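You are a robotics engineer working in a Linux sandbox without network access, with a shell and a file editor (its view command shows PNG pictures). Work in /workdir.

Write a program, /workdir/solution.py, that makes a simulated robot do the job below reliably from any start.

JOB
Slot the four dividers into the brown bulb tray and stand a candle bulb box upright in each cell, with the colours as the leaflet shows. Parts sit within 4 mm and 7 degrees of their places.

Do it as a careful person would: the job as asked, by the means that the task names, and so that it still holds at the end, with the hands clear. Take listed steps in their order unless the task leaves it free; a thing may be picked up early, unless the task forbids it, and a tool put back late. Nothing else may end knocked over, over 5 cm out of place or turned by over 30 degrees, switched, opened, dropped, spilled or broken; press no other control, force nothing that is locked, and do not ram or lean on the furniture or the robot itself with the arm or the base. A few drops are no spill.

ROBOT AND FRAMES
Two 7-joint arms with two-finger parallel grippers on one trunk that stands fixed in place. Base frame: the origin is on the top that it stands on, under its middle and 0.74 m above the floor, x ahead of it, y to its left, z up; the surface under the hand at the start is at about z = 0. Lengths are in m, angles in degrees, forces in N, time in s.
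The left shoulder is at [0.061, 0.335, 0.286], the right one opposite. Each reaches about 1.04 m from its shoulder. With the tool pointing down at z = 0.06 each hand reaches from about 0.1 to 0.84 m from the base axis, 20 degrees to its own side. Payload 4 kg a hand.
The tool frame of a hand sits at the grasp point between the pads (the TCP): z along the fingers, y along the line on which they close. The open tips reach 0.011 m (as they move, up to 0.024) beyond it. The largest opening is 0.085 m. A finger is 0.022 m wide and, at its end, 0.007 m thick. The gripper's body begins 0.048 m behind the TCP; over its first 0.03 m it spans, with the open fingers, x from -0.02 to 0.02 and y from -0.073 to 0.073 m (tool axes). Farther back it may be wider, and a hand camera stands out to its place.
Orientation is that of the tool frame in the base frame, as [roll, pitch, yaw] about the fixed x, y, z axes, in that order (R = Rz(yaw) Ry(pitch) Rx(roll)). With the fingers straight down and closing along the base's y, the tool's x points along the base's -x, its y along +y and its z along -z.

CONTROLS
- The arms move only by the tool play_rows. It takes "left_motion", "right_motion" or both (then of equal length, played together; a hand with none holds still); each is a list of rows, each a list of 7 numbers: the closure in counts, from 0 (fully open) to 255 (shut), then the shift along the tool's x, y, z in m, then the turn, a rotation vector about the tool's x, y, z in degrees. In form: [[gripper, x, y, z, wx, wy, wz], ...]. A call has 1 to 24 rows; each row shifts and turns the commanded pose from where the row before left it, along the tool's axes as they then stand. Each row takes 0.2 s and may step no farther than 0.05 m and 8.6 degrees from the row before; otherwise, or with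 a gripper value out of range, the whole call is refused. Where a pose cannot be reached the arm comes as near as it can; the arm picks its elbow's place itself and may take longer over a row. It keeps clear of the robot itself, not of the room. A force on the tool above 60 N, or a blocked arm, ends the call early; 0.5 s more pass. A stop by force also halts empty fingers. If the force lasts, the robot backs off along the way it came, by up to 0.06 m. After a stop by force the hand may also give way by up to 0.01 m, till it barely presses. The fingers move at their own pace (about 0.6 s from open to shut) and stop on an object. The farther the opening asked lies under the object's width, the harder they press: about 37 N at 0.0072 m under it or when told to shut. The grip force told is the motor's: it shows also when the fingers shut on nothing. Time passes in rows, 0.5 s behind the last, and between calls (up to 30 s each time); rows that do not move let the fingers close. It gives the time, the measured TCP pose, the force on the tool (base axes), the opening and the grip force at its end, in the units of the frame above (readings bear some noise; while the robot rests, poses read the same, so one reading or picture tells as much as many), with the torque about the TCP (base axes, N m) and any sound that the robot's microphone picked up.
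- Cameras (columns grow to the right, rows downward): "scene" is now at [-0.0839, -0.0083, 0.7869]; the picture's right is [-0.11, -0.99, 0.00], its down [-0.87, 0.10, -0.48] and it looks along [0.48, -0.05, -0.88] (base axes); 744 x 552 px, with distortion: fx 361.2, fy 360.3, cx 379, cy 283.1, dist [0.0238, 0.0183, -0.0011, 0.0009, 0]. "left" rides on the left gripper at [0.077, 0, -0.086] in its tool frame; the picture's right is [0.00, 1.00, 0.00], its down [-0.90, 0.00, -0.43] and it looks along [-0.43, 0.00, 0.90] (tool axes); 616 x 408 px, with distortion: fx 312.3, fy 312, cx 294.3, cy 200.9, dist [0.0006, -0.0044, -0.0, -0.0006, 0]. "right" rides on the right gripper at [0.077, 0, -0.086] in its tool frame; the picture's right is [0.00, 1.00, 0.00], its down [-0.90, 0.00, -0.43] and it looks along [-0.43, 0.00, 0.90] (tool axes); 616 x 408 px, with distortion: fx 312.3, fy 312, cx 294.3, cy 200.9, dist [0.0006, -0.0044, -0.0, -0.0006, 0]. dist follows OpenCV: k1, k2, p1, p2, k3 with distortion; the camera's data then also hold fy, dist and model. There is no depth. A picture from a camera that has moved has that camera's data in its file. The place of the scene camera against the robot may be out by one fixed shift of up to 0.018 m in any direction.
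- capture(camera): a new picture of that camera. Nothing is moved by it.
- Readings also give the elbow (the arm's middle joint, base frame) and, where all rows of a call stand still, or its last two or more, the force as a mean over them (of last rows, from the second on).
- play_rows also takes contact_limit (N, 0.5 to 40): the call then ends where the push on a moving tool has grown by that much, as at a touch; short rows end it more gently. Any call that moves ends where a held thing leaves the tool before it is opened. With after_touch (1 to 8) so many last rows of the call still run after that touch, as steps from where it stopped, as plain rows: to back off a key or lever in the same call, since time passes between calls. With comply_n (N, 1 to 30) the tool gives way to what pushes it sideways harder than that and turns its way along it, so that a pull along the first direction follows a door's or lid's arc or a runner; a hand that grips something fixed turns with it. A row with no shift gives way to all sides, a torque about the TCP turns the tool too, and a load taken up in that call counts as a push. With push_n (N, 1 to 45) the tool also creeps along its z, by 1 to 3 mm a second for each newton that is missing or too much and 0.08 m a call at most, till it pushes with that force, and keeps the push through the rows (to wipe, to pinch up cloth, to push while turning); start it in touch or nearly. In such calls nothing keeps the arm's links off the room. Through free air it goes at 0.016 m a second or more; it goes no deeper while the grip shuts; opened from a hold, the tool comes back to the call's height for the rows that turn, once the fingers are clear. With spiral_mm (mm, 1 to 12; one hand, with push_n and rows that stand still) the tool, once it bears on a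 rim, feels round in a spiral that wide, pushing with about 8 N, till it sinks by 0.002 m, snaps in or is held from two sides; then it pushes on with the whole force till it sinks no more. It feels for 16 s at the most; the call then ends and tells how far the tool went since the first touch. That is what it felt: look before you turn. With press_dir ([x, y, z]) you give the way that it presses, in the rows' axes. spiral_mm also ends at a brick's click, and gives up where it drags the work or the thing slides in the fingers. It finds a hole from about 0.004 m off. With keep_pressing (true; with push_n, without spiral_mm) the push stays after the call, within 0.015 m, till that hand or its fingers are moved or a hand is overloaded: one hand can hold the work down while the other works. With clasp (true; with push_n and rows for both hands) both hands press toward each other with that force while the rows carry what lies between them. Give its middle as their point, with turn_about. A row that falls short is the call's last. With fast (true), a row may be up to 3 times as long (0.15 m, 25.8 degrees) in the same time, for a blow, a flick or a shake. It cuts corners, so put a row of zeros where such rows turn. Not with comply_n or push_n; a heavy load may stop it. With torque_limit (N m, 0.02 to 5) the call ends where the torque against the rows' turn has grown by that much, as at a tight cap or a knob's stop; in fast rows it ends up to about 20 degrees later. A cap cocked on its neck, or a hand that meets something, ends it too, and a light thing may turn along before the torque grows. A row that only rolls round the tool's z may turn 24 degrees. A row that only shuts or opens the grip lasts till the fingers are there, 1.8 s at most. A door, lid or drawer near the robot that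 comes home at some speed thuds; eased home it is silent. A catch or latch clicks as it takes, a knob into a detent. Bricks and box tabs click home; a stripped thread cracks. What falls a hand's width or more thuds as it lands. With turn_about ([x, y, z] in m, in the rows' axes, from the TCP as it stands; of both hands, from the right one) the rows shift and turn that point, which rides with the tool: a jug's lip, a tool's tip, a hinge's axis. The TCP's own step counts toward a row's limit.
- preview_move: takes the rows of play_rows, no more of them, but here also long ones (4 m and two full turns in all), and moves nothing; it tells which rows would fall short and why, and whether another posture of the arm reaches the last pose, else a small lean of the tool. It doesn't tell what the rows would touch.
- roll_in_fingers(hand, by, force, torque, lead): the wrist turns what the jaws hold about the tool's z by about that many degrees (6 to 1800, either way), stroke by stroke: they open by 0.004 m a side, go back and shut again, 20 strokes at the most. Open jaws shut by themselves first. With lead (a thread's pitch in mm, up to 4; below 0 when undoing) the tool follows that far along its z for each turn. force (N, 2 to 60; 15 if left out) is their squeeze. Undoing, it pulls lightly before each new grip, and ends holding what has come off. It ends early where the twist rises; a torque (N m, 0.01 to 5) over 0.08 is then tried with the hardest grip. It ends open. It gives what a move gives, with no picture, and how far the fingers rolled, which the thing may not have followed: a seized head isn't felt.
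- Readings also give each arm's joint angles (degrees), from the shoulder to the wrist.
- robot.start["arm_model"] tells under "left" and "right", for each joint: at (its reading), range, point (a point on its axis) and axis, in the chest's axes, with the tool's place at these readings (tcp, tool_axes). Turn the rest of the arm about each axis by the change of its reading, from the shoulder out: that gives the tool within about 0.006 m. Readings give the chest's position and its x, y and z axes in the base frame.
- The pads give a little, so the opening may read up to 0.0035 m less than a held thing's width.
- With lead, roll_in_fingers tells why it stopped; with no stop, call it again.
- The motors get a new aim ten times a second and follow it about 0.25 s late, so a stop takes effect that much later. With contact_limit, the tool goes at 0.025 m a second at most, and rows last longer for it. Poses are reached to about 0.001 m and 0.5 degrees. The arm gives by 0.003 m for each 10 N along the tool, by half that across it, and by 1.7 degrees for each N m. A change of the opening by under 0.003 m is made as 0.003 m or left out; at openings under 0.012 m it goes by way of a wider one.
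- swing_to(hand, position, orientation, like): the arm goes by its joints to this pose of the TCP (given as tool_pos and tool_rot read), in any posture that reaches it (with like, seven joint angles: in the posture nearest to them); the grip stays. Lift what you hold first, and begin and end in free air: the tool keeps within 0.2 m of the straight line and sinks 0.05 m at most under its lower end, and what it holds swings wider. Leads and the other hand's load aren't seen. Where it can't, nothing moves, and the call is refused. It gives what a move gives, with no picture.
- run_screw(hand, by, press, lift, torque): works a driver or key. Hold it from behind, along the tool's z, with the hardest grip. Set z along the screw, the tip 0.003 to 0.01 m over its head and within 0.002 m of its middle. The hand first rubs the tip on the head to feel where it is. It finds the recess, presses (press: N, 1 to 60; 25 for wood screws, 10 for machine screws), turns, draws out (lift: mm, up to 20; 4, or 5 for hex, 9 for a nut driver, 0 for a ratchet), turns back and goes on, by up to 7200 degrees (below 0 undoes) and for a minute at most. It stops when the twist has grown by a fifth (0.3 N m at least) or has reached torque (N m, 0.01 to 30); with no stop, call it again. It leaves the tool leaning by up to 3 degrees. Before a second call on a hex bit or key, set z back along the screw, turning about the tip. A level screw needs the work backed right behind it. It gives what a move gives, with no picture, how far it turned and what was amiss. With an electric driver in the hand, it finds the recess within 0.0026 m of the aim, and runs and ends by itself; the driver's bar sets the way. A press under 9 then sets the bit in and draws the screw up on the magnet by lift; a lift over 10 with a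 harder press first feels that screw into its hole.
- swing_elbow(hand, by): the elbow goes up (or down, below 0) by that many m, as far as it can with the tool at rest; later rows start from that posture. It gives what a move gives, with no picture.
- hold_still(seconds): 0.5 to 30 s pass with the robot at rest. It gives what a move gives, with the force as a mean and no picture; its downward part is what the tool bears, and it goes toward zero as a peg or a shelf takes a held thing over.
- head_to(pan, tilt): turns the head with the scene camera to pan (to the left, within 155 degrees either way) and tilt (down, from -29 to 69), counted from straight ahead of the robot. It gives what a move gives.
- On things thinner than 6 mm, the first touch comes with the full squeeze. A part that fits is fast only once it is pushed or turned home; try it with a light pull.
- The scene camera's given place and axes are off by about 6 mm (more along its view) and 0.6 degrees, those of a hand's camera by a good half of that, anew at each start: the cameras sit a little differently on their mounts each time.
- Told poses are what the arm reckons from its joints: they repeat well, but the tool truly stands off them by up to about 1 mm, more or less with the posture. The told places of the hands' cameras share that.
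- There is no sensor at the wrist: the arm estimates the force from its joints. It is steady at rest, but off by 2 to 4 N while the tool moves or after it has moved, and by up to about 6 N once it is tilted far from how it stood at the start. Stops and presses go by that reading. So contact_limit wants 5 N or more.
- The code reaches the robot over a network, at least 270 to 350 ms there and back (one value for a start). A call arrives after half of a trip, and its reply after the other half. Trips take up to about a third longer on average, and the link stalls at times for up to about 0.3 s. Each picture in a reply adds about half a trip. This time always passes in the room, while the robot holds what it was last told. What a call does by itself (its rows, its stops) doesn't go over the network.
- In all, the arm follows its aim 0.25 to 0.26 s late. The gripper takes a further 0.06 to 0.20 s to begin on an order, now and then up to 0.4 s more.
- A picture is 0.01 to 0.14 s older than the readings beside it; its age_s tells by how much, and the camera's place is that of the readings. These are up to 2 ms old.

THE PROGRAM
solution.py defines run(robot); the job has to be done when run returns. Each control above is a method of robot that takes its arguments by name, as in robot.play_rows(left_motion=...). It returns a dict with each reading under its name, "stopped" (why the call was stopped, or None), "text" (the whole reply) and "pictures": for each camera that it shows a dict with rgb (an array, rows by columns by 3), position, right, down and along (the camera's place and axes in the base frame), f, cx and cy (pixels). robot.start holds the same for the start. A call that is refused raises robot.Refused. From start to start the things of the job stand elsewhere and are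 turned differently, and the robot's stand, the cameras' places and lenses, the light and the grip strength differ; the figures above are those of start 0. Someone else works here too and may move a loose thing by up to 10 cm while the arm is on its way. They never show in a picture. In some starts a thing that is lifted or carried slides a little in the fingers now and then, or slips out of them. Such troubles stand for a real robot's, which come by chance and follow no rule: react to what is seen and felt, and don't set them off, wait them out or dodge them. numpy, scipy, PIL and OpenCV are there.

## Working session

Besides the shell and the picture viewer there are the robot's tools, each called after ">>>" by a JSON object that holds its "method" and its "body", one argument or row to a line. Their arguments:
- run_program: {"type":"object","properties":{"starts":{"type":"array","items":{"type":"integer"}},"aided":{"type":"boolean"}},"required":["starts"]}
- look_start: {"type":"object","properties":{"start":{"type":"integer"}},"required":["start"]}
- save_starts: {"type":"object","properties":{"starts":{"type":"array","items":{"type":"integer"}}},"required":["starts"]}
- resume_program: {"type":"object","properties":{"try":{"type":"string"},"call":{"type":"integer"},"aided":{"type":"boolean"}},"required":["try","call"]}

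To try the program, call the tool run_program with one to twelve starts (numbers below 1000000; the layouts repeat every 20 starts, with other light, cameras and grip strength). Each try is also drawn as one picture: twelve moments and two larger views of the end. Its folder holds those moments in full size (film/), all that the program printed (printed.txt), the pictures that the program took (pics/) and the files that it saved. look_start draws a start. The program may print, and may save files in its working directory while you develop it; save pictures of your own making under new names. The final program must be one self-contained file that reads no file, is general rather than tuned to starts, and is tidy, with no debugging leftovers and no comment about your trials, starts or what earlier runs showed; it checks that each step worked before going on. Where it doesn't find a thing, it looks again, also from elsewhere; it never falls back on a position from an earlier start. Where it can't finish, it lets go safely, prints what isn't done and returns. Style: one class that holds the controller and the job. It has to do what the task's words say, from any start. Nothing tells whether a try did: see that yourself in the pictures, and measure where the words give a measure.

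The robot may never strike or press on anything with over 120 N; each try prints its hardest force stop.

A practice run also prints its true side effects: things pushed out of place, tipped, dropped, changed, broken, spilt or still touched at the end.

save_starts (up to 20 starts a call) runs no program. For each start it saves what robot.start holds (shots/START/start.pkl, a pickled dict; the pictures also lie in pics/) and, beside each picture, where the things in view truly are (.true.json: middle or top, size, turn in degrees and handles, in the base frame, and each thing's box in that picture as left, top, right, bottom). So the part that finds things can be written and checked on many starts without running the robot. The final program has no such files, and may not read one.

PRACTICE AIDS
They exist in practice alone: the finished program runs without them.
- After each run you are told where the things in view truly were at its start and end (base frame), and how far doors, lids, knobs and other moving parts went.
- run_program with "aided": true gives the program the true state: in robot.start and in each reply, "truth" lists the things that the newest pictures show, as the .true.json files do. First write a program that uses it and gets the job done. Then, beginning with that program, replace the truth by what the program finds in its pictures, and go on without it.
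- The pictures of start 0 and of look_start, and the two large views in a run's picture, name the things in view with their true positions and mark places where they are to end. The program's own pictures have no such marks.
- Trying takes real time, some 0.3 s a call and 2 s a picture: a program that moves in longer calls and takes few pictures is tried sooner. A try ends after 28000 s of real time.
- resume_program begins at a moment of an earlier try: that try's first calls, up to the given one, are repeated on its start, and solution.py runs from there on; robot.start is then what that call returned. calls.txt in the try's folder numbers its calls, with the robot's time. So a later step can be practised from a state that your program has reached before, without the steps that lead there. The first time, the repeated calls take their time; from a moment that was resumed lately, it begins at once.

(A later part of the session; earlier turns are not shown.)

```bash
cd /workdir; ls; wc -l src/*; cat dev/build.sh; cat src/00_head.py src/10_init.py src/70_job.py
```

```text
dev
pics
runs
shots
solution.py
src
src_v1
src_v2
src_v3
start0
v
  136 src/00_head.py
  254 src/02_vision.py
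  163 src/03_shapes.py
   21 src/10_init.py
  225 src/20_arm.py
   85 src/30_move.py
  101 src/40_see.py
  189 src/45_find.py
  180 src/50_handle.py
  103 src/55_dividers.py
   88 src/57_fallen.py
  123 src/60_boxes.py
   86 src/70_job.py
 1754 total
#!/bin/bash
# usage: build.sh [dev [hookfile]]
cd /workdir
cat src/*.py > solution.py
if [ "$1" = dev ]; then
  if [ -n "$2" ]; then sed "/^#HOOKS/r $2" dev/logger.py >> solution.py; else cat dev/logger.py >> solution.py; fi
fi
python3 -m pyflakes solution.py 2>/dev/null | grep -v "redefinition of unused 'run'"; python3 -c "import ast;ast.parse(open('solution.py').read())"; wc -l solution.py
"""Slot four dividers into the bulb tray and stand a candle bulb box in each cell.

Lengths are in metres and angles in radians unless a name or a call says degrees.
A pose is a 4 x 4 matrix in the base frame.
"""
import contextlib
import itertools
from collections import Counter
from types import SimpleNamespace as Record

import cv2
import numpy as np
from scipy import ndimage, optimize, spatial
from scipy.sparse import csgraph
from scipy.spatial.transform import Rotation

HANDS = ("left", "right")
UP = np.array([0.0, 0.0, 1.0])

# The parts. The tray's frame lies on the bench under its middle, y along its length.
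BOX = np.array([0.038, 0.038, 0.100])
CARD = 0.003
DIVIDER_HEIGHT = 0.058
DIVIDER_LENGTH = {"long": 0.191, "short": 0.082}
TRAY = np.array([0.091, 0.179, 0.071])
TRAY_FLOOR = 0.013
BOARD = np.array([0.1595, 0.2495, 0.009])
PITCH = np.array([0.044, 0.044])
RACK = np.array([0.100, 0.160, 0.026])
RACK_FLOOR = 0.010
RACK_SLOTS = (-0.06, -0.02, 0.02, 0.06)
# The slopes and heights at which a fallen divider rests: on the bench, the rack, a neighbour or the tray.
RESTING_POSES = ((0, 0.002), (0.55, 0.018), (0, 0.028), (0.72, 0.044), (0, 0.072))
SHEET = np.array([0.420, 0.297])
PANEL_MIDDLE = np.array([0.0, -0.126, 0.064])
PANEL_PITCH = 0.031
COLOURS = ("blue", "green", "orange")
WALL_BESIDE_TRAY = 0.595
# The middle and the half size, in the tray's frame, of the part of the bench on which things are set down.
WORK_AREA = ((-0.05, -0.09), (0.27, 0.48))

# Cells are (row, column): the back row is 0, and columns count from the right.
CELLS = list(itertools.product(range(2), range(4)))
FILLING_ORDER = [(0, 0), (0, 1), (0, 2), (0, 3), (1, 0), (1, 2), (1, 1), (1, 3)]
SLOTS = {"long divider": ("long", 0), "middle divider": ("short", 0),
         "left divider": ("short", 1), "right divider": ("short", -1)}

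# The robot.
FULL_OPENING = 0.085
CARD_GRIP = 0.021
WRIST_TO_TCP = 0.3095
UPPER_ARM, FOREARM = 0.4208, 0.3143
MEETING_PLACES = ((0.35, 0.17, 0.24), (0.3, 0.05, 0.28), (0.38, -0.05, 0.28))
ALL_ROUND = np.radians(np.arange(0, 360, 45))

# Raised where a step did not work out; the job then looks again and retries.
Trouble = RuntimeError


def pose(position=(0, 0, 0), turn=(0, 0, 0)):
    """A pose from a position and a rotation vector or matrix."""
    result = np.eye(4)
    result[:3, 3] = position
    result[:3, :3] = turn if np.ndim(turn) == 2 else Rotation.from_rotvec(turn).as_matrix()
    return result


def upright(x, y, z, yaw):
    return pose((x, y, z), (0, 0, yaw))


def inverse(frame):
    return pose(-frame[:3, :3].T @ frame[:3, 3], frame[:3, :3].T)


def apply(frame, points):
    return np.asarray(points) @ frame[:3, :3].T + frame[:3, 3]


def shifted(frame, shift):
    return pose(frame[:3, 3] + shift, frame[:3, :3])


def apart(a, b):
    """The distance between two poses as seen from above."""
    return np.linalg.norm(a[:2, 3] - b[:2, 3])


def heading(frame):
    return np.arctan2(frame[1, 0], frame[0, 0])


def is_tilted(thing):
    return thing.pose[2, 2] < 0.93


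def slope_of(divider):
    """The angle at which a fallen divider rises towards its top edge."""
    return np.arctan2(divider.pose[2, 2], divider.pose[2, 1])


def turn_of(frame):
    return Rotation.from_matrix(frame[:3, :3]).as_rotvec()


def tool_down(position, facing, lean=0.0):
    """Fingers down, the camera looking towards `facing`, the tips leaning that way by `lean`."""
    return pose(position, (0, 0, facing)) @ pose(turn=(0, np.pi - lean, 0))


def tip_reach(opening):
    """How far the finger tips stand beyond the TCP."""
    return 0.0255 - 0.0135 * (opening / FULL_OPENING) ** 2.7


def spin(axis, angles):
    """Rotation matrices about one unit axis, one for each angle."""
    k = np.cross(np.eye(3), axis)
    angles = np.asarray(angles)[..., None, None]
    return np.eye(3) + np.sin(angles) * k + (1 - np.cos(angles)) * (k @ k)


def unit(vectors):
    return vectors / np.linalg.norm(vectors, axis=-1, keepdims=True)


def wrapped(angle, period=2 * np.pi):
    return (angle + period / 2) % period - period / 2


def roll_pitch_roll(turns):
    """The angles about z, y and z again that make up each rotation matrix."""
    return np.c_[np.arctan2(turns[:, 1, 2], turns[:, 0, 2]), np.arccos(np.clip(turns[:, 2, 2], -1, 1)),
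                 np.arctan2(turns[:, 2, 1], -turns[:, 2, 0])]




class BulbTrayJob:
    """The controller of both arms and the job that they do."""

    def __init__(self, robot):
        self.robot = robot
        self.readings = robot.start
        self.arms = {hand: self.read_arm_model(hand) for hand in HANDS}
        self.aim = {hand: self.tool(hand) for hand in HANDS}
        self.opening = {hand: FULL_OPENING for hand in HANDS}
        self.closure = {hand: 0 for hand in HANDS}
        self.squeeze = {hand: 0.0035 for hand in HANDS}
        self.load = {hand: None for hand in HANDS}
        self.mounts = {"scene": np.eye(4), "left": CAMERA_MOUNT, "right": CAMERA_MOUNT}
        self.casts = {camera: [] for camera in self.mounts}
        self.wall = self.arms["right"].shoulder[1] - 0.15
        self.tray = self.rack = self.leaflet = None
        self.pattern = {}
        self.boxes, self.dividers, self.seated = [], [], {}
        self.unseen = np.ones(BENCH.shape[:2])

    # ------------------------------------------------------------------ the job

    def set_up(self):
        """Finds the tray, calibrates the cameras on it, reads the leaflet and finds the boxes."""
        overview, board, sheet = self.find_fixtures()
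        views = self.calibrate_hand("right")
        self.leaflet = fit(views, LEAFLET_SHAPE, self.leaflet, (0.006, 0.006, 0, 0, 0, 0.02)).pose
        self.calibrate("scene", [(self.tray, board), (self.leaflet, sheet)], 1e-5)
        for view in (overview, *views):
            self.note_boxes(view)
        self.read_leaflet(overview)
        self.search_bench()
        self.calibrate_hand("left")

    def put_away(self, hand):
        """Lifts the hand clear and sets down what it holds: in a proper place, or else right below."""
        for _ in range(3):
            with contextlib.suppress(Trouble):
                height, load = self.aim[hand][2, 3], self.load[hand]
                if height < 0.2:
                    self.move(hand, shifted(self.aim[hand], (0.2 - height) * UP), contact_limit=12)
                if load:
                    by_faces = load.kind in DIVIDER_LENGTH and abs(load.in_hand[1, 1]) > 0.9
                    (self.return_divider if by_faces else self.set_aside)(hand)
                return
        if self.load[hand]:
            self.move(hand, shifted(self.aim[hand], -self.aim[hand][2, 3] * UP), contact_limit=7)
            self.let_go(hand, self.tool(hand) @ self.load[hand].in_hand, FULL_OPENING)

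    def persist(self, step):
        """Does a step; after a mishap it frees the hands, looks at the bench again and goes on."""
        setbacks = Counter()
        while True:
            try:
                return step()
            except Trouble as trouble:
                setbacks[len(self.seated)] += 1
                if setbacks[len(self.seated)] > 5:
                    raise
                print(f"Trying again: {trouble}")
            for hand in HANDS:
                with contextlib.suppress(Trouble):
                    self.put_away(hand)
            self.dividers = []
            self.unseen = np.maximum(self.unseen, 0.3)
            if self.pattern:
                with contextlib.suppress(Trouble):
                    self.note_boxes(self.overview())

    def fit_dividers(self):
        """Slots in the long divider and then the short ones, checking each kind before going on."""
        for kind in DIVIDER_LENGTH:
            slots = [slot for slot in SLOTS if SLOTS[slot][0] == kind]
            for slot in slots:
                if slot not in self.seated:
                    self.slot_divider(slot)
            self.check_seated(HANDS, slots)

    def fill_cells(self):
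        """Fills the back row and then the front row, and checks the full tray."""
        for cell in FILLING_ORDER:
            if cell not in self.seated:
                self.stand_box(cell)
        self.check_seated(HANDS[::-1], CELLS)

    def work(self):
        try:
            for hand in HANDS:
                self.move(hand, shifted(self.aim[hand], max(0.37 - self.aim[hand][2, 3], 0.01) * UP))
            for step in (self.set_up, self.fit_dividers, self.fill_cells):
                self.persist(step)
            print("Done: the dividers and the boxes are in the tray.")
        except Trouble as trouble:
            undone = [slot for slot in SLOTS if slot not in self.seated]
            undone += [f"box {column + 1} of the {('back', 'front')[row]} row"
                       for row, column in CELLS if (row, column) not in self.seated]
            print(f"Stopped: {trouble}. Not done: {', '.join(undone) or 'the last check'}.")
        for hand in HANDS:
            with contextlib.suppress(Trouble):
                self.put_away(hand)
                self.park(hand)


def run(robot):
    BulbTrayJob(robot).work()
```

```bash
cd /workdir; cat src/20_arm.py src/30_move.py
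```

```text
    # ------------------------------------------------------------------ arm model

    def read_arm_model(self, hand):
        start = self.robot.start
        model = start["arm_model"][hand]
        chest = pose(start["chest position"], np.array(start["chest axes"]).T)
        points, axes = apply(chest, model["point"]), unit(np.array(model["axis"]) @ chest[:3, :3].T)
        tool_axes = Rotation.from_matrix(np.array(model["tool_axes"]).T).as_matrix()
        tool = chest @ pose(model["tcp"], tool_axes)
        links = [UP, points[3] - points[1], points[5] - points[3], tool[:3, 2]]
        signs = np.ones(7)
        signs[::2] = [np.sign(axis @ link) for axis, link in zip(axes[::2], links)]
        return Record(at=np.radians(model["at"]), limits=np.radians(model["range"]), points=points,
                      axes=axes, tool=tool, signs=signs,
                      shoulder=np.r_[points[0, :2], points[1, 2]])

    def forward(self, hand, joints):
        """Tool poses, joint points and joint axes for rows of joint angles."""
        arm = self.arms[hand]
        turn, shift = np.tile(np.eye(3), (len(joints), 1, 1)), np.zeros((len(joints), 3))
        points, axes = [], []
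        for i, (point, axis) in enumerate(zip(arm.points, arm.axes)):
            points.append(turn @ point + shift)
            axes.append(turn @ axis)
            turn = turn @ spin(axis, joints[:, i] - arm.at[i])
            shift = points[-1] - turn @ point
        tools = np.tile(np.eye(4), (len(joints), 1, 1))
        tools[:, :3, :3], tools[:, :3, 3] = turn, shift
        return tools @ arm.tool, np.stack(points, 1), np.stack(axes, 1)

    def track(self, hand, joints, goals, steps=4):
        """The least change of each posture that brings the tool to its goal, and whether it does."""
        goals = np.broadcast_to(goals, (len(joints), 4, 4))
        for _ in range(steps):
            tools, points, axes = self.forward(hand, joints)
            turn = goals[:, :3, :3] @ tools[:, :3, :3].swapaxes(1, 2)
            error = np.c_[goals[:, :3, 3] - tools[:, :3, 3], Rotation.from_matrix(turn).as_rotvec()]
            jacobian = np.concatenate([np.cross(axes, tools[:, None, :3, 3] - points), axes], 2)
            normal = jacobian.swapaxes(1, 2) @ jacobian + 1e-5 * np.eye(6)
            change = (jacobian @ np.linalg.solve(normal, error[..., None]))[..., 0]
            joints = joints + np.clip(change, -0.3, 0.3)
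        return joints, np.abs(error).max(1) < 0.002

    def postures(self, hand, goal):
        """Elbow-up postures for a tool pose, and how far the elbow is swung aside in each."""
        arm = self.arms[hand]
        swivel = np.radians([0, 10, -10, 20, -20, 35, -35, 50, -50])
        span = goal[:3, 3] - WRIST_TO_TCP * goal[:3, 2] - arm.shoulder
        reach = np.linalg.norm(span)
        if not 0.2 < reach < UPPER_ARM + FOREARM - 0.01:
            return np.zeros((0, 7)), np.zeros(0)
        along = (reach ** 2 + UPPER_ARM ** 2 - FOREARM ** 2) / (2 * reach)
        aside = spin(unit(span), swivel) @ unit(UP - span * span[2] / reach ** 2)
        elbow = along * unit(span) + np.sqrt(UPPER_ARM ** 2 - along ** 2) * aside
        upper, hinge = unit(elbow), unit(np.cross(elbow, span))
        shoulder = np.stack([np.cross(hinge, upper), hinge, upper], 2)
        bend = np.arccos(np.sum(upper * unit(span - elbow), 1))
        wrist = (shoulder @ spin((0, 1, 0), bend)).swapaxes(1, 2) @ goal[:3, :3]
        first, last = roll_pitch_roll(shoulder), roll_pitch_roll(wrist)
        twisted = np.abs(first[:, 2]) > np.pi / 2
        first[twisted] = first[twisted] * [1, -1, 1] + [np.pi, 0, np.pi]
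        angles = np.c_[first, bend, last + [0, 0, np.pi]]
        joints, reached = self.track(hand, wrapped(angles * arm.signs), goal, steps=6)
        return wrapped(joints[reached]), swivel[reached]

    def joint_room(self, hand, joints):
        """The least angle that is left to any joint's limit."""
        low, high = self.arms[hand].limits.T
        room = np.minimum(joints - low, high - joints)
        return (room - np.radians([5, 5, 5, 2, 5, 3, 10])).min(-1)

    # ------------------------------------------------------------------ clearance

    def hand_spheres(self, opening, load=None):
        """Spheres (x, y, z, radius) in the tool frame that cover the hand and what it holds."""
        tip, pad = tip_reach(opening), opening / 2
        side = [(x, pad + 0.007, tip - z, 0.008) for x in (-0.005, 0.005) for z in (0.007, 0.019, 0.031)]
        side += [(0, pad + 0.014, tip - 0.052, 0.018), (0, 0.04 + pad / 2.3, -0.048, 0.02),
                 (0, 0.05, -0.072, 0.02), (0.058, 0.022, -0.15, 0.03)]
        spheres = side + [(x, -y, z, r) for x, y, z, r in side]
        spheres += [(0, 0, -0.072, 0.028), (-0.04, 0, -0.1, 0.027), (0.082, 0, -0.096, 0.022),
                    (0.05, 0, -0.11, 0.015)]
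        spheres += [(0, 0, -z, 0.042) for z in np.arange(0.12, 0.27, 0.035)]
        if load is not None:
            radius = max(load.size.min() / 2, 0.008) * 1.2
            grid = [np.linspace(-1, 1, int(s / 0.03) + 1) * (s / 2 - 0.008) * (s > 0.04) for s in load.size]
            spheres += [(*p, radius) for p in apply(load.in_hand, list(itertools.product(*grid)))]
        return np.array(spheres)

    def body_spheres(self, hand, joints, opening, load=None):
        """Centres and radii of the spheres of the hand, forearm and upper arm, in that order."""
        tools, points, _ = self.forward(hand, joints)
        spheres = self.hand_spheres(opening, load)
        centres = [spheres[:, :3] @ tools[:, :3, :3].swapaxes(1, 2) + tools[:, None, :3, 3]]
        radii = [spheres[:, 3]]
        for near, far, count, radius in ((5, 3, 8, 0.058), (3, 1, 10, 0.062)):
            share = np.linspace(0, 1, count)[:, None]
            centres.append(points[:, None, near] * (1 - share) + points[:, None, far] * share)
            radii.append(np.full(count, radius))
        return np.concatenate(centres, 1), np.concatenate(radii), len(spheres)

    def obstacles(self, ignore=()):
        """Blocks (pose, size) that stand for the room, the mast and the things on the bench."""
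        blocks = [(pose((0.3, 0, -0.5)), (3, 4, 1)),
                  (pose((0, self.wall - 0.5, 0)), (4, 1.04, 4)),
                  (pose((0, 0, 0.05)), (0.15, 0.065, 0.1)), (pose((0, 0, 0.03)), (0.1, 0.1, 0.06)),
                  (pose((-0.04, 0, 0.42), (0, -0.13, 0)), (0.08, 0.06, 0.7)),
                  (pose((-0.09, 0, 0.8)), (0.2, 0.2, 0.15))]
        if self.leaflet is not None:
            blocks.append((self.leaflet @ SHEET_POSE @ pose((0.035, 0, 0.15)), (0.08, SHEET[0] + 0.008, 0.31)))
            blocks.append((self.leaflet @ pose((0.16, 0, 0.13)), (0.08, SHEET[0] + 0.02, 0.28)))
        if self.tray is not None and "tray" not in ignore:
            blocks.append((self.tray @ pose((0, 0, TRAY[2] / 2)), TRAY))
            blocks.append((self.tray @ pose((0, 0, 0.012)), (*BOARD[:2], 0.024)))
        if self.rack is not None and "rack" not in ignore:
            blocks.append((self.rack @ pose((0, 0, RACK[2] / 2)), RACK))
        return blocks + blocks_of([*self.boxes, *self.dividers, *self.seated.values()], ignore)

    def clearance(self, hand, joints, opening, load=None, ignore=()):
        """The least gap between the arm and anything else, for each row of joint angles."""
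        centres, radii, in_hand = self.body_spheres(hand, joints, opening, load)
        gaps = np.full(len(joints), np.inf)
        for frame, size in self.obstacles(ignore):
            beyond = np.abs(apply(inverse(frame), centres)) - np.asarray(size) / 2
            distance = np.linalg.norm(np.maximum(beyond, 0), axis=2) + np.minimum(beyond.max(2), 0)
            gaps = np.minimum(gaps, (distance - radii).min(1))
        for arm in self.arms.values():
            offset = centres[:, :in_hand] - arm.shoulder
            offset[..., 2] = np.maximum(offset[..., 2], 0)
            girth = np.where(centres[:, :in_hand, 2] > 0.17, 0.075, 0.052)
            gaps = np.minimum(gaps, (np.linalg.norm(offset, axis=2) - girth - radii[:in_hand]).min(1))
        own_upper_arm = centres[:, :in_hand, None] - centres[:, None, -10:]
        gaps = np.minimum(gaps, (np.linalg.norm(own_upper_arm, axis=3).min(2) - 0.06 - radii[:in_hand]).min(1))
        other = self.other(hand)
        others, sizes, _ = self.body_spheres(other, self.joints(other)[None], self.opening[other])
        between = np.linalg.norm(centres[:, :, None] - others[0], axis=3) - radii[:, None] - sizes
        return np.minimum(gaps, between.min((1, 2)) - (0 if self.load[other] else 0.02))

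    def plan(self, hand, path, opening, load=None, ignore=(), least_gap=0.0):
        """The best posture at the first of these tool poses from which the arm can follow them all.

        Gives its joints, the least gap on the way and a cost, or None.
        """
        joints, swivel = self.postures(hand, path[-1])
        good = np.ones(len(joints), bool)
        gaps, room = np.full(len(joints), np.inf), np.full(len(joints), np.inf)
        for goal in self.waypoints(path[::-1], 0.025):
            if not good.any():
                return None
            joints, reached = self.track(hand, joints, goal)
            room = np.minimum(room, self.joint_room(hand, joints))
            gaps = np.minimum(gaps, self.clearance(hand, joints, opening, load, ignore))
            good &= reached & (room > 0) & (gaps > least_gap)
        if not good.any():
            return None
        travel = np.abs(joints - self.joints(hand)).max(1)
        cost = (0.6 * np.abs(swivel) + 0.08 * travel + 100 * np.maximum(0.012 - gaps, 0)
                + 15 * np.maximum(0.04 - gaps, 0) + 3 * np.maximum(0.1 - room, 0))
        best = np.argmin(np.where(good, cost, np.inf))
        return Record(hand=hand, joints=joints[best], path=path, gap=gaps[best], cost=cost[best])

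    @staticmethod
    def waypoints(path, step, turn_step=0.14):
        """Poses along straight lines through the path, no farther apart than the steps."""
        points = [path[0]]
        for a, b in zip(path, path[1:]):
            shift, turn = b[:3, 3] - a[:3, 3], turn_of(inverse(a) @ b)
            count = int(max(np.linalg.norm(shift) / step, np.linalg.norm(turn) / turn_step)) + 1
            points += [shifted(a @ pose(turn=turn * i / count), shift * i / count)
                       for i in range(1, count + 1)]
        return points

    def route(self, hand, goal):
        """Postures through which the arm can swing to a goal posture, well above the boxes, or None."""
        ends = np.array([self.joints(hand), goal])
        opening, load = self.opening[hand], self.load[hand]

        def margins(way):
            centres, radii, _ = self.body_spheres(hand, way, opening, load)
            return np.c_[self.clearance(hand, way, opening, load), (centres[..., 2] - radii).min(1)]

        needed = np.minimum((0.02, BOX[2] + 0.015), margins(ends).min(0) - 0.003)
        tools = self.forward(hand, ends)[0]
        inward = (self.arms[hand].shoulder + [0.25, 0, 0] - tools[:, :3, 3]) * [1, 1, 0]
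        stops = [np.radians([round_base, shoulder, 0, elbow, 0, 180 - shoulder - elbow, roll])
                 for round_base in range(-160, 161, 40) for shoulder, elbow in ((-20, 105), (-10, 130))
                 for roll in (-90, 90)]
        for rise, ways in itertools.product((0.06, 0.15), (UP + inward, -tools[:, :3, 2])):
            raised = [shifted(tool, rise * way) for tool, way in zip(tools, ways)]
            stops += list(self.track(hand, ends, raised, 8)[0])
        stops = np.array(stops)
        stops = np.vstack([ends, stops[(self.joint_room(hand, stops) > 0) & (margins(stops) >= needed).all(1)]])
        travel = np.abs(stops[:, None] - stops).max(2)
        lengths, cleared = travel + 0.3, set()
        for _ in range(120):
            before, way = csgraph.dijkstra(lengths, indices=0, return_predecessors=True)[1], [1]
            if before[1] < 0:
                break
            while way[0] != 0:
                way.insert(0, before[way[0]])
            for a, b in sorted(set(zip(way, way[1:])) - cleared, key=min):
                if (margins(np.linspace(stops[a], stops[b], int(travel[a, b] / 0.06) + 2)) < needed).any():
                    lengths[a, b] = lengths[b, a] = 0
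                    break
                cleared.add((a, b))
            else:
                return stops[way[1:]]
        return None

    def best_plan(self, plans):
        """The cheapest of the plans to whose start the arm can swing, or None."""
        for plan in sorted(filter(None, plans), key=lambda plan: plan.cost)[:6]:
            plan.route = self.route(plan.hand, plan.joints)
            if plan.route is not None:
                return plan
        return None

    def way_is_clear(self, hand, path, ignore):
        """Whether the arm can follow the tool poses from the posture that it is in."""
        joints = self.joints(hand)[None]
        for goal in self.waypoints([self.aim[hand], *path], 0.025):
            joints, reached = self.track(hand, joints, goal)
            if not reached[0] or self.clearance(hand, joints, self.opening[hand], None, ignore)[0] < -0.002:
                return False
        return True
    # ------------------------------------------------------------------ moving

    @staticmethod
    def other(hand):
        return HANDS[1 - HANDS.index(hand)]

    def tool(self, hand):
        turn = Rotation.from_euler("xyz", self.readings[f"{hand}_tool_rot"], degrees=True)
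        return pose(self.readings[f"{hand}_tool_pos"], turn.as_matrix())

    def joints(self, hand):
        return np.radians(self.readings[f"{hand}_joint angles"])

    def command(self, control, **arguments):
        try:
            return getattr(self.robot, control)(**arguments)
        except self.robot.Refused as refusal:
            raise Trouble(f"{control} was refused: {refusal}") from None

    def take_reply(self, hand, reply, aim):
        """Notes a move's readings; gives the reason for which it stopped early, or None."""
        self.readings = reply
        load = self.load[hand]
        if load and ("left the tool" in (reply["stopped"] or "") or reply[f"{hand}_grasp_force"] < 2
                     or reply[f"{hand}_grip_width"] < CARD / 3):
            self.load[hand], self.aim[hand] = None, self.tool(hand)
            raise Trouble(f"the {load.kind} part slipped out of the fingers")
        astray = np.linalg.norm(self.tool(hand)[:3, 3] - aim[:3, 3]) > 0.004
        self.aim[hand] = self.tool(hand) if reply["stopped"] or astray else aim
        return reply["stopped"] or ("fell short" if astray else None)

    def move(self, hand, *path, step=0.025, **options):
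        """Moves the tool along straight lines; gives the reason for an early stop, or None."""
        points = self.waypoints([self.aim[hand], *path], step)
        for first in range(0, len(points) - 1, 24):
            part = points[first:first + 25]
            changes = [inverse(a) @ b for a, b in zip(part, part[1:])]
            rows = [[self.closure[hand], *c[:3, 3].tolist(), *np.degrees(turn_of(c)).tolist()]
                    for c in changes]
            reply = self.command("play_rows", **{f"{hand}_motion": rows}, **options)
            stop = self.take_reply(hand, reply, part[-1])
            if stop:
                return stop
        return None

    def grip(self, hand, opening):
        """Drives the fingers to an opening; gives the opening that they reach."""
        closure = int(round(255 * (1 - opening / FULL_OPENING)))
        if closure != self.closure[hand]:
            self.closure[hand] = closure
            reply = self.command("play_rows", **{f"{hand}_motion": [[closure, 0, 0, 0, 0, 0, 0]] * 2})
            self.take_reply(hand, reply, self.aim[hand])
        self.opening[hand] = self.readings[f"{hand}_grip_width"]
        return self.opening[hand]

    def move_fully(self, hand, *path, **options):
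        stop = self.move(hand, *path, **options)
        if stop:
            raise Trouble(f"the {hand} hand did not get there ({stop})")

    def swing(self, plan):
        """Swings an arm to the start of a plan, in pieces short enough to keep to the checked way."""
        hand = plan.hand
        for stop in plan.route:
            start = self.joints(hand)
            pieces = int((np.abs(stop - start) / np.radians([50, 40, 50, 50, 60, 50, 150])).max()) + 1
            for joints in np.linspace(start, stop, pieces + 1)[1:]:
                tool = self.forward(hand, joints[None])[0][0]
                angles = Rotation.from_matrix(tool[:3, :3]).as_euler("xyz", degrees=True)
                reply = self.command("swing_to", hand=hand, position=tool[:3, 3].tolist(),
                                     orientation=angles.tolist(), like=np.degrees(joints).tolist())
                reason = self.take_reply(hand, reply, tool)
                if reason:
                    raise Trouble(f"the {hand} arm stopped: {reason}")

    def park(self, hand):
        """Takes the hand up and to its own side, out of the other's way."""
        shoulder = self.arms[hand].shoulder
        place = np.array([shoulder[0] + 0.27, shoulder[1] * (1.15 if hand == "left" else 1.0), 0.38])
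        if np.linalg.norm(self.tool(hand)[:3, 3] - place) > 0.02:
            plan = self.best_plan(self.plan(hand, [tool_down(place, facing)], self.opening[hand], self.load[hand])
                                  for facing in np.radians([-90, -40, 40, 90, 180]))
            if plan is None:
                raise Trouble(f"the {hand} arm has no clear way to its waiting place")
            self.swing(plan)
```

```bash
cd /workdir; cat src/40_see.py src/45_find.py
```

```text
    # ------------------------------------------------------------------ looking

    def look(self, camera):
        """Takes a picture; gives it balanced, with its camera's pose and colour maps."""
        picture = self.command("capture", camera=camera)["pictures"][camera]
        image, lens = undistorted(picture)
        cast, brightness = bench_grey(image)
        self.casts[camera].append(cast)
        image /= np.float32(np.median(self.casts[camera], 0) * brightness)
        if camera == "scene":
            axes = np.array([picture["right"], picture["down"], picture["along"]]).T
            carrier = pose(picture["position"], Rotation.from_matrix(axes).as_matrix())
        else:
            carrier = self.tool(camera)
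        view = Record(camera=camera, image=image, lens=lens, carrier=carrier,
                      pose=carrier @ self.mounts[camera], colours=colour_maps(image))
        view.nearness = self.robot_nearness(view)
        view.nearness[undistorted(dict(picture, rgb=picture["rgb"] | 255))[0][..., 0] < 250] = 1e3
        return view

    def look_at(self, hand, target, distance, facings=ALL_ROUND, leans=(0, 20, 35)):
        """Swings the hand to where its camera has a free view of a point, and looks.

        The leans, in degrees, are tried in their order.
        """
        self.park(self.other(hand))
        gaze = CAMERA_MOUNT[:3, 3] + distance * unit(np.array([-0.23, 0, 1]))
        columns = [standing((0.1, 0.1, 0.35), 0, *arm.shoulder[:2]) for arm in self.arms.values()]
        screens = columns + [block for block in self.obstacles() if block[0][2, 3] > BOX[2]]
        for lean in np.radians(leans):
            goals = [tool_down(target, facing, lean) @ pose(-gaze) for facing in facings]
            plan = self.best_plan(self.plan(hand, [goal], self.opening[hand], least_gap=0.02) for goal in goals
                                  if goal[2, 3] > BOX[2] + 0.04 and unblocked(goal @ CAMERA_MOUNT, target, screens))
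            if plan:
                self.swing(plan)
                return self.look(hand)
        raise Trouble(f"the {hand} hand gets no view of {np.round(target, 2)}")

    def overview(self, pan=-10, tilt=66):
        """A picture from the head with both arms out of the way."""
        for hand in HANDS:
            self.park(hand)
        self.readings = self.command("head_to", pan=pan, tilt=tilt)
        return self.look("scene")

    def robot_nearness(self, view):
        """For each pixel that an arm covers, one over its depth; zero elsewhere."""
        nearness = np.zeros(view.image.shape[:2], np.float32)
        spheres = []
        for hand in HANDS:
            centres, radii, in_hand = self.body_spheres(hand, self.joints(hand)[None], self.opening[hand])
            column = self.arms[hand].shoulder * np.linspace([1, 1, 0.1], [1, 1, 1], 7)
            spheres += list(zip(centres[0], radii))[in_hand if hand == view.camera else 0:]
            spheres += [(centre, 0.05) for centre in column]
        spheres = [(apply(inverse(view.pose), centre)[2], centre, radius) for centre, radius in spheres]
        for depth, centre, radius in sorted(spheres, key=lambda sphere: -sphere[0]):
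            if depth > 1.5 * radius:
                cv2.circle(nearness, np.int32(project(view, centre)), int(view.lens[0, 0] * radius / depth),
                           1 / depth, -1)
        if view.camera in HANDS:
            fingers = self.finger_blocks(view.camera, -1) + self.finger_blocks(view.camera, 1)
            nearness[silhouette(view, placed(view.carrier, fingers)) > 0] = 1 / 0.125
        return nearness

    def finger_blocks(self, hand, side):
        """Blocks in the tool frame that cover a finger as its camera sees it."""
        pad, tip = self.opening[hand] / 2, tip_reach(self.opening[hand])
        return [(pose((0, side * (pad + 0.005), tip - 0.022)), (0.024, 0.01, 0.042)),
                (pose((0, side * (pad + 0.012), tip - 0.046)), (0.022, 0.02, 0.03)),
                (pose((0, side * (pad + 0.028), tip - 0.058)), (0.03, 0.045, 0.014))]

    def calibrate(self, camera, sightings, slack):
        """Corrects a camera's mount so that all its sightings agree.

        A sighting is a thing's pose and a fit of that thing; together the things may shift
        by about `slack`, and each picture may be slightly off by itself. Gives that shift.
        """
        nominal, play = (CAMERA_MOUNT, (0.0035, 0.005)) if camera in HANDS else (np.eye(4), (0.012, 0.01))
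        parts = [(frame, part) for frame, found in sightings for part in found.parts]
        spread = np.r_[slack, slack, 5 * slack, np.repeat(play + (0.0006, 0.002) * len(parts), 3)]
        centre = sightings[0][0]

        def corrected(amounts):
            x, y, yaw, *errors = amounts * spread
            mount, *wobbles = (pose(*error) for error in np.reshape(errors, (-1, 2, 3)))
            return centre @ upright(x, y, 0, yaw) @ inverse(centre), nominal @ mount, wobbles

        def misfit(amounts):
            shift, mount, wobbles = corrected(amounts)
            errors = [amounts]
            for (frame, part), wobble in zip(parts, wobbles):
                view = Record(pose=part.view.carrier @ wobble @ mount, lens=part.view.lens)
                offsets = project(view, apply(shift @ frame, part.points)) - part.pixels
                misses = np.sum(offsets * part.normals, 1) * np.sqrt(part.weights)
                errors.append(misses / (1 + misses ** 2) ** 0.25)
            return np.concatenate(errors)

        shift, self.mounts[camera], _ = corrected(optimize.least_squares(misfit, 0 * spread, ftol=1e-4).x)
        for _, part in parts:
            part.view.pose = part.view.carrier @ self.mounts[camera]
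        return shift

    # ------------------------------------------------------------------ finding the things

    def screens(self, *but):
        """Blocks for the known things that can hide something from a camera."""
        return ([*placed(self.leaflet, LEAFLET_SHAPE.blocks), *placed(self.tray, [standing(TRAY)] * ("tray" not in but))]
                + blocks_of([*self.boxes, *self.dividers, *self.seated.values()], but))

    def find_fixtures(self):
        """Finds the leaflet and the tray from the head; gives the view and their fits in it."""
        for pan, tilt in ((-10, 66), (10, 58), (-25, 58), (0, 69)):
            view = self.overview(pan, tilt)
            leaflet = find_leaflet(view)
            if leaflet is None:
                continue
            for score, frame in find_brown(view, TRAY_SHAPE, placed(leaflet, LEAFLET_SHAPE.blocks))[:1]:
                board = fit([view], BOARD_SHAPE, upright(*frame[:3, 3], wrapped(heading(frame), np.pi)),
                            (0.005, 0.005, 0, 0, 0, 0.06))
                if score > 0.6 and board.support > 0.3:
                    self.leaflet, self.tray = leaflet, board.pose
                    self.wall = self.tray[1, 3] - WALL_BESIDE_TRAY
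                    return view, board, fit([view], LEAFLET_SHAPE, leaflet, (0.003, 0.003, 0.003, 0, 0, 0.02))
        raise Trouble("the tray and its leaflet are not in sight")

    def calibrate_hand(self, hand):
        """Looks at the tray from all sides to learn where it and the hand's camera really are."""
        views = []
        for distance, facing, leans in ((0.32, 0, (0, 15)), (0.21, 0, (0, 15)), (0.21, -90, (0, 15, -10)),
                                        (0.21, 180, (0, -12)), (0.21, 90, (0, 15, -10)), (0.24, 90, (28, -20)),
                                        (0.24, -90, (28, -20))):
            with contextlib.suppress(Trouble):
                views.append(self.look_at(hand, apply(self.tray, 0.04 * UP), distance,
                                          np.radians([facing - 15, facing, facing + 15]), leans))
        for scale in (1.0, 0.25):
            freedom, fits = scale * np.array([0.004, 0.004, 0.005, 0.01, 0.01, 0.012]), []
            for view in views:
                matched = match_silhouette(view, view.colours["brown"], TRAY_SHAPE.blocks, [self.tray], 0.04)[1]
                fits.append(max((fit([view], MOUNTED_TRAY_SHAPE, start, freedom, self.screens("tray"))
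                                 for start in (self.tray, matched)), key=lambda found: found.support))
            sightings = [(self.tray, found) for found in fits if found.support > 0.5]
            if len(sightings) < 3:
                raise Trouble(f"the {hand} camera does not see the tray well enough")
            shift = self.calibrate(hand, sightings, 0.02)
            self.tray, self.leaflet = shift @ self.tray, shift @ self.leaflet
        return views

    def read_leaflet(self, overview):
        """Reads the colour of each cell from the leaflet's picture of the tray from above."""
        spots = PANEL[:, None] + apply(SHEET_POSE, CORNERS[:4] * 0.014) - SHEET_POSE[:3, 3]

        def votes(view):
            sheet = fit([view], LEAFLET_SHAPE, self.leaflet, (0.005, 0.005, 0, 0, 0, 0.02))
            points = apply(sheet.pose, spots)
            seen = in_sight(view, points, blocks_of(self.boxes)) & (sheet.support > 0.4)
            shares = [sample(view.colours[colour], project(view, points)) * seen for colour in COLOURS]
            return np.mean(shares, 2).T

        tally = votes(overview)
        for side in (0, 0.5, -0.5):
            with contextlib.suppress(Trouble):
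                facings = heading(self.leaflet) + side + np.array([-0.15, 0, 0.15])
                tally += votes(self.look_at("right", apply(self.leaflet, PANEL.mean(0)), 0.27, facings, (20, 8)))
            second, first = np.sort(tally, 1)[:, -2:].T
            if (first - second > 0.8).all():
                break
        if (first - second < 0.4).any():
            raise Trouble("the colours on the leaflet cannot be made out")
        self.pattern = {cell: COLOURS[best] for cell, best in zip(CELLS, tally.argmax(1))}

    def open_bench(self, points, margin=0.0):
        """Which points are where a loose thing can stand, at least the margin away from the fixtures."""
        free = points[..., 1] > self.wall + BOX[0] / 2 + margin
        for frame, size in ((self.tray, BOARD), (self.leaflet @ pose((0.2, 0, 0)), (0.4, SHEET[0]))):
            free &= (np.abs(apply(inverse(frame), points)[..., :2]) - np.divide(size[:2], 2)).max(-1) > margin
        for foot in (np.zeros(3), *(arm.shoulder for arm in self.arms.values())):
            free &= np.linalg.norm((points - foot)[..., :2], axis=-1) > 0.055 + margin
        return free & (points[..., 1] < BENCH[..., 1].max())

    def note_boxes(self, view):
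        """Brings the list of loose boxes, and the map of what no picture has shown, up to date."""
        for box in list(self.boxes):
            seen, filled = colour_cover(view, box.kind, box.pose, self.screens(box))
            box.age += 1
            if seen > 0.6 and filled < 0.25:
                self.forget(box)
        fixed = self.screens(*self.boxes)
        for found in find_boxes(view, fixed, blocks_of(self.seated.values())):
            same = [box for box in self.boxes if apart(box.pose, found.pose) < 0.036]
            if not same and self.open_bench(found.pose[:3, 3]):
                self.boxes.append(found)
            elif same:
                moved = apart(same[0].pose, found.pose) > 0.008 and found.doubt < 1.5
                if moved or found.doubt < min(same[0].doubt * 1.1 ** same[0].age, max(same[0].doubt, 3)):
                    vars(same[0]).update(vars(found))
        shown = in_sight(view, BENCH[:, :, None] + CORNERS * BOX + [0, 0, 0.06], self.screens()).all(2)
        near = np.linalg.norm(BENCH - view.pose[:3, 3], axis=2) < 0.55
        self.unseen[shown] *= np.where(near, 0.1, 0.3)[shown]

    def forget(self, thing):
        self.boxes = [box for box in self.boxes if box is not thing]
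        self.dividers = [divider for divider in self.dividers if divider is not thing]

    def missing_boxes(self):
        """The colours of the boxes that the empty cells need and that no picture has shown clearly."""
        wanted = Counter(colour for cell, colour in self.pattern.items() if cell not in self.seated)
        return wanted - Counter(box.kind for box in self.boxes if box.doubt < 6)

    def search_bench(self):
        """Looks at the least known parts of the bench, one after another, until no box is missing."""
        for _ in range(14):
            if not self.missing_boxes():
                return
            from_tray = np.linalg.norm(BENCH - apply(self.tray, (-0.05, -0.15, 0)), axis=2)
            interest = self.unseen * self.open_bench(BENCH) * np.exp(-(from_tray / 0.4) ** 2)
            best = np.unravel_index(np.argmax(interest * ndimage.gaussian_filter(interest, 2.5)), interest.shape)
            self.unseen[np.linalg.norm(BENCH - BENCH[best], axis=2) < 0.035] *= 0.5
            with contextlib.suppress(Trouble):
                self.note_boxes(self.look_at("right", BENCH[best] + 0.05 * UP, 0.33))

    def find_rack(self, hand):
        """Finds the rack from the head, checks it from close by, and finds the dividers in it."""
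        self.rack, self.dividers = None, []
        for pan in (-10, 15):
            view = self.overview(pan)
            hidden = self.screens() + placed(self.tray, [standing(BOARD + 0.02)])
            candidates = [(score - 0.7 * apart(frame, self.tray), frame)
                          for score, frame in find_brown(view, RACK_SHAPE, hidden) if score > 0.35]
            for _, frame in sorted(candidates, key=lambda candidate: -candidate[0])[:3]:
                facings = heading(frame) + np.array([0, np.pi])
                view = self.look_at(hand, apply(frame, 0.03 * UP), 0.27, facings, (0, 15, -12))
                turned = [frame @ upright(0, 0, 0, yaw) for yaw in np.linspace(-0.2, 0.2, 7)]
                evidence = np.maximum(view.colours["brown"], 0.5 * view.colours["card"])
                start = match_silhouette(view, evidence, RACK_SHAPE.blocks, turned, 0.04)[1]
                found = fit([view], RACK_SHAPE, start, (0.004, 0.004, 0, 0, 0, 0.05), self.screens())
                if found.support > 0.38:
                    self.rack = found.pose
                    return self.find_dividers(hand, view)
        raise Trouble("the divider rack is not in sight")

    def find_dividers(self, hand, from_above):
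        """Finds what stands in each slot of the rack, from above and from the side."""
        facings = heading(self.rack) + np.radians([90, -90, 65, -65, 115, -115])
        views = [from_above, self.look_at(hand, apply(self.rack, 0.04 * UP), 0.25, facings, (20, 10, 0))]
        for view in views:
            self.find_fallen(hand, view)
        self.rack = fit(views, RACK_SHAPE, self.rack, (0.002, 0.002, 0, 0, 0, 0.02), self.screens()).pose
        hidden, kinds = self.screens() + placed(self.rack, RACK_SHAPE.blocks), self.missing_dividers()
        for slot in RACK_SLOTS:
            best = (1.0, None)
            for kind in kinds:
                shape = DIVIDER_SHAPES[kind]
                starts = [self.rack_pose(slot, along, tilt) for along in np.linspace(-0.032, 0.032, 5)
                          for tilt in (0, -0.1, 0.1)]
                starts += [shifted(self.rack_pose(slot + beside), (RACK[2] - RACK_FLOOR) * UP)
                           for beside in (-0.004, 0.004)]
                found = max((fit(views, shape, start, (0.004, 0.0012, 0, 0.015, 0, 0.012), hidden)
                             for start in starts), key=lambda found: found.support)
                top = fit(views, shape.top, found.pose, (0, 0.0005, 0, 0, 0, 0.005), hidden)
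                if (top.support - 0.45) * top.count > best[0]:
                    best = ((top.support - 0.45) * top.count, Record(kind=kind, pose=found.pose, size=shape.size))
            self.dividers += filter(None, best[1:])

    def rack_pose(self, slot, along=0.0, tilt=0.0):
        return self.rack @ pose((along, slot, RACK_FLOOR), (tilt, 0, 0)) @ pose(DIVIDER_HEIGHT / 2 * UP)

    def missing_dividers(self):
        """The kinds of the dividers that are neither in the tray nor known to be anywhere else."""
        wanted = Counter(kind for slot, (kind, _) in SLOTS.items() if slot not in self.seated)
        return wanted - Counter(divider.kind for divider in self.dividers)

    def find_fallen(self, hand, view):
        """Looks closely at the pale patches that a view shows, in case one is a fallen divider."""
        hidden = blocks_of([*self.boxes, *self.dividers]) + placed(self.leaflet, LEAFLET_SHAPE.blocks)
        evidence = view.colours["card"] * (1 - silhouette(view, hidden)) * (view.nearness == 0)
        places = [place for place in likely_places(view, evidence, [0.025], 0.015, 0.45)
                  if self.open_bench(place) or min(apart(pose(place), self.rack), apart(pose(place), self.tray)) < 0.16]
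        for place in places[:2]:
            if not any(map(is_tilted, self.dividers)):
                with contextlib.suppress(Trouble):
                    self.dividers.append(self.inspect_fallen(hand, place))

    def inspect_fallen(self, hand, place):
        """Gives the divider that lies or leans near a place, as seen from two sides."""
        views = [self.look_at(hand, place + 0.025 * UP, 0.25, facings, (0, 15, -12, 30))
                 for facings in (ALL_ROUND[:3], ALL_ROUND[4:7])]
        found = fit_fallen(views, "short" if "long divider" in self.seated else "long", place, self.screens())
        if found.score < 0.33:
            raise Trouble("no fallen divider is to be seen")
        return found
```

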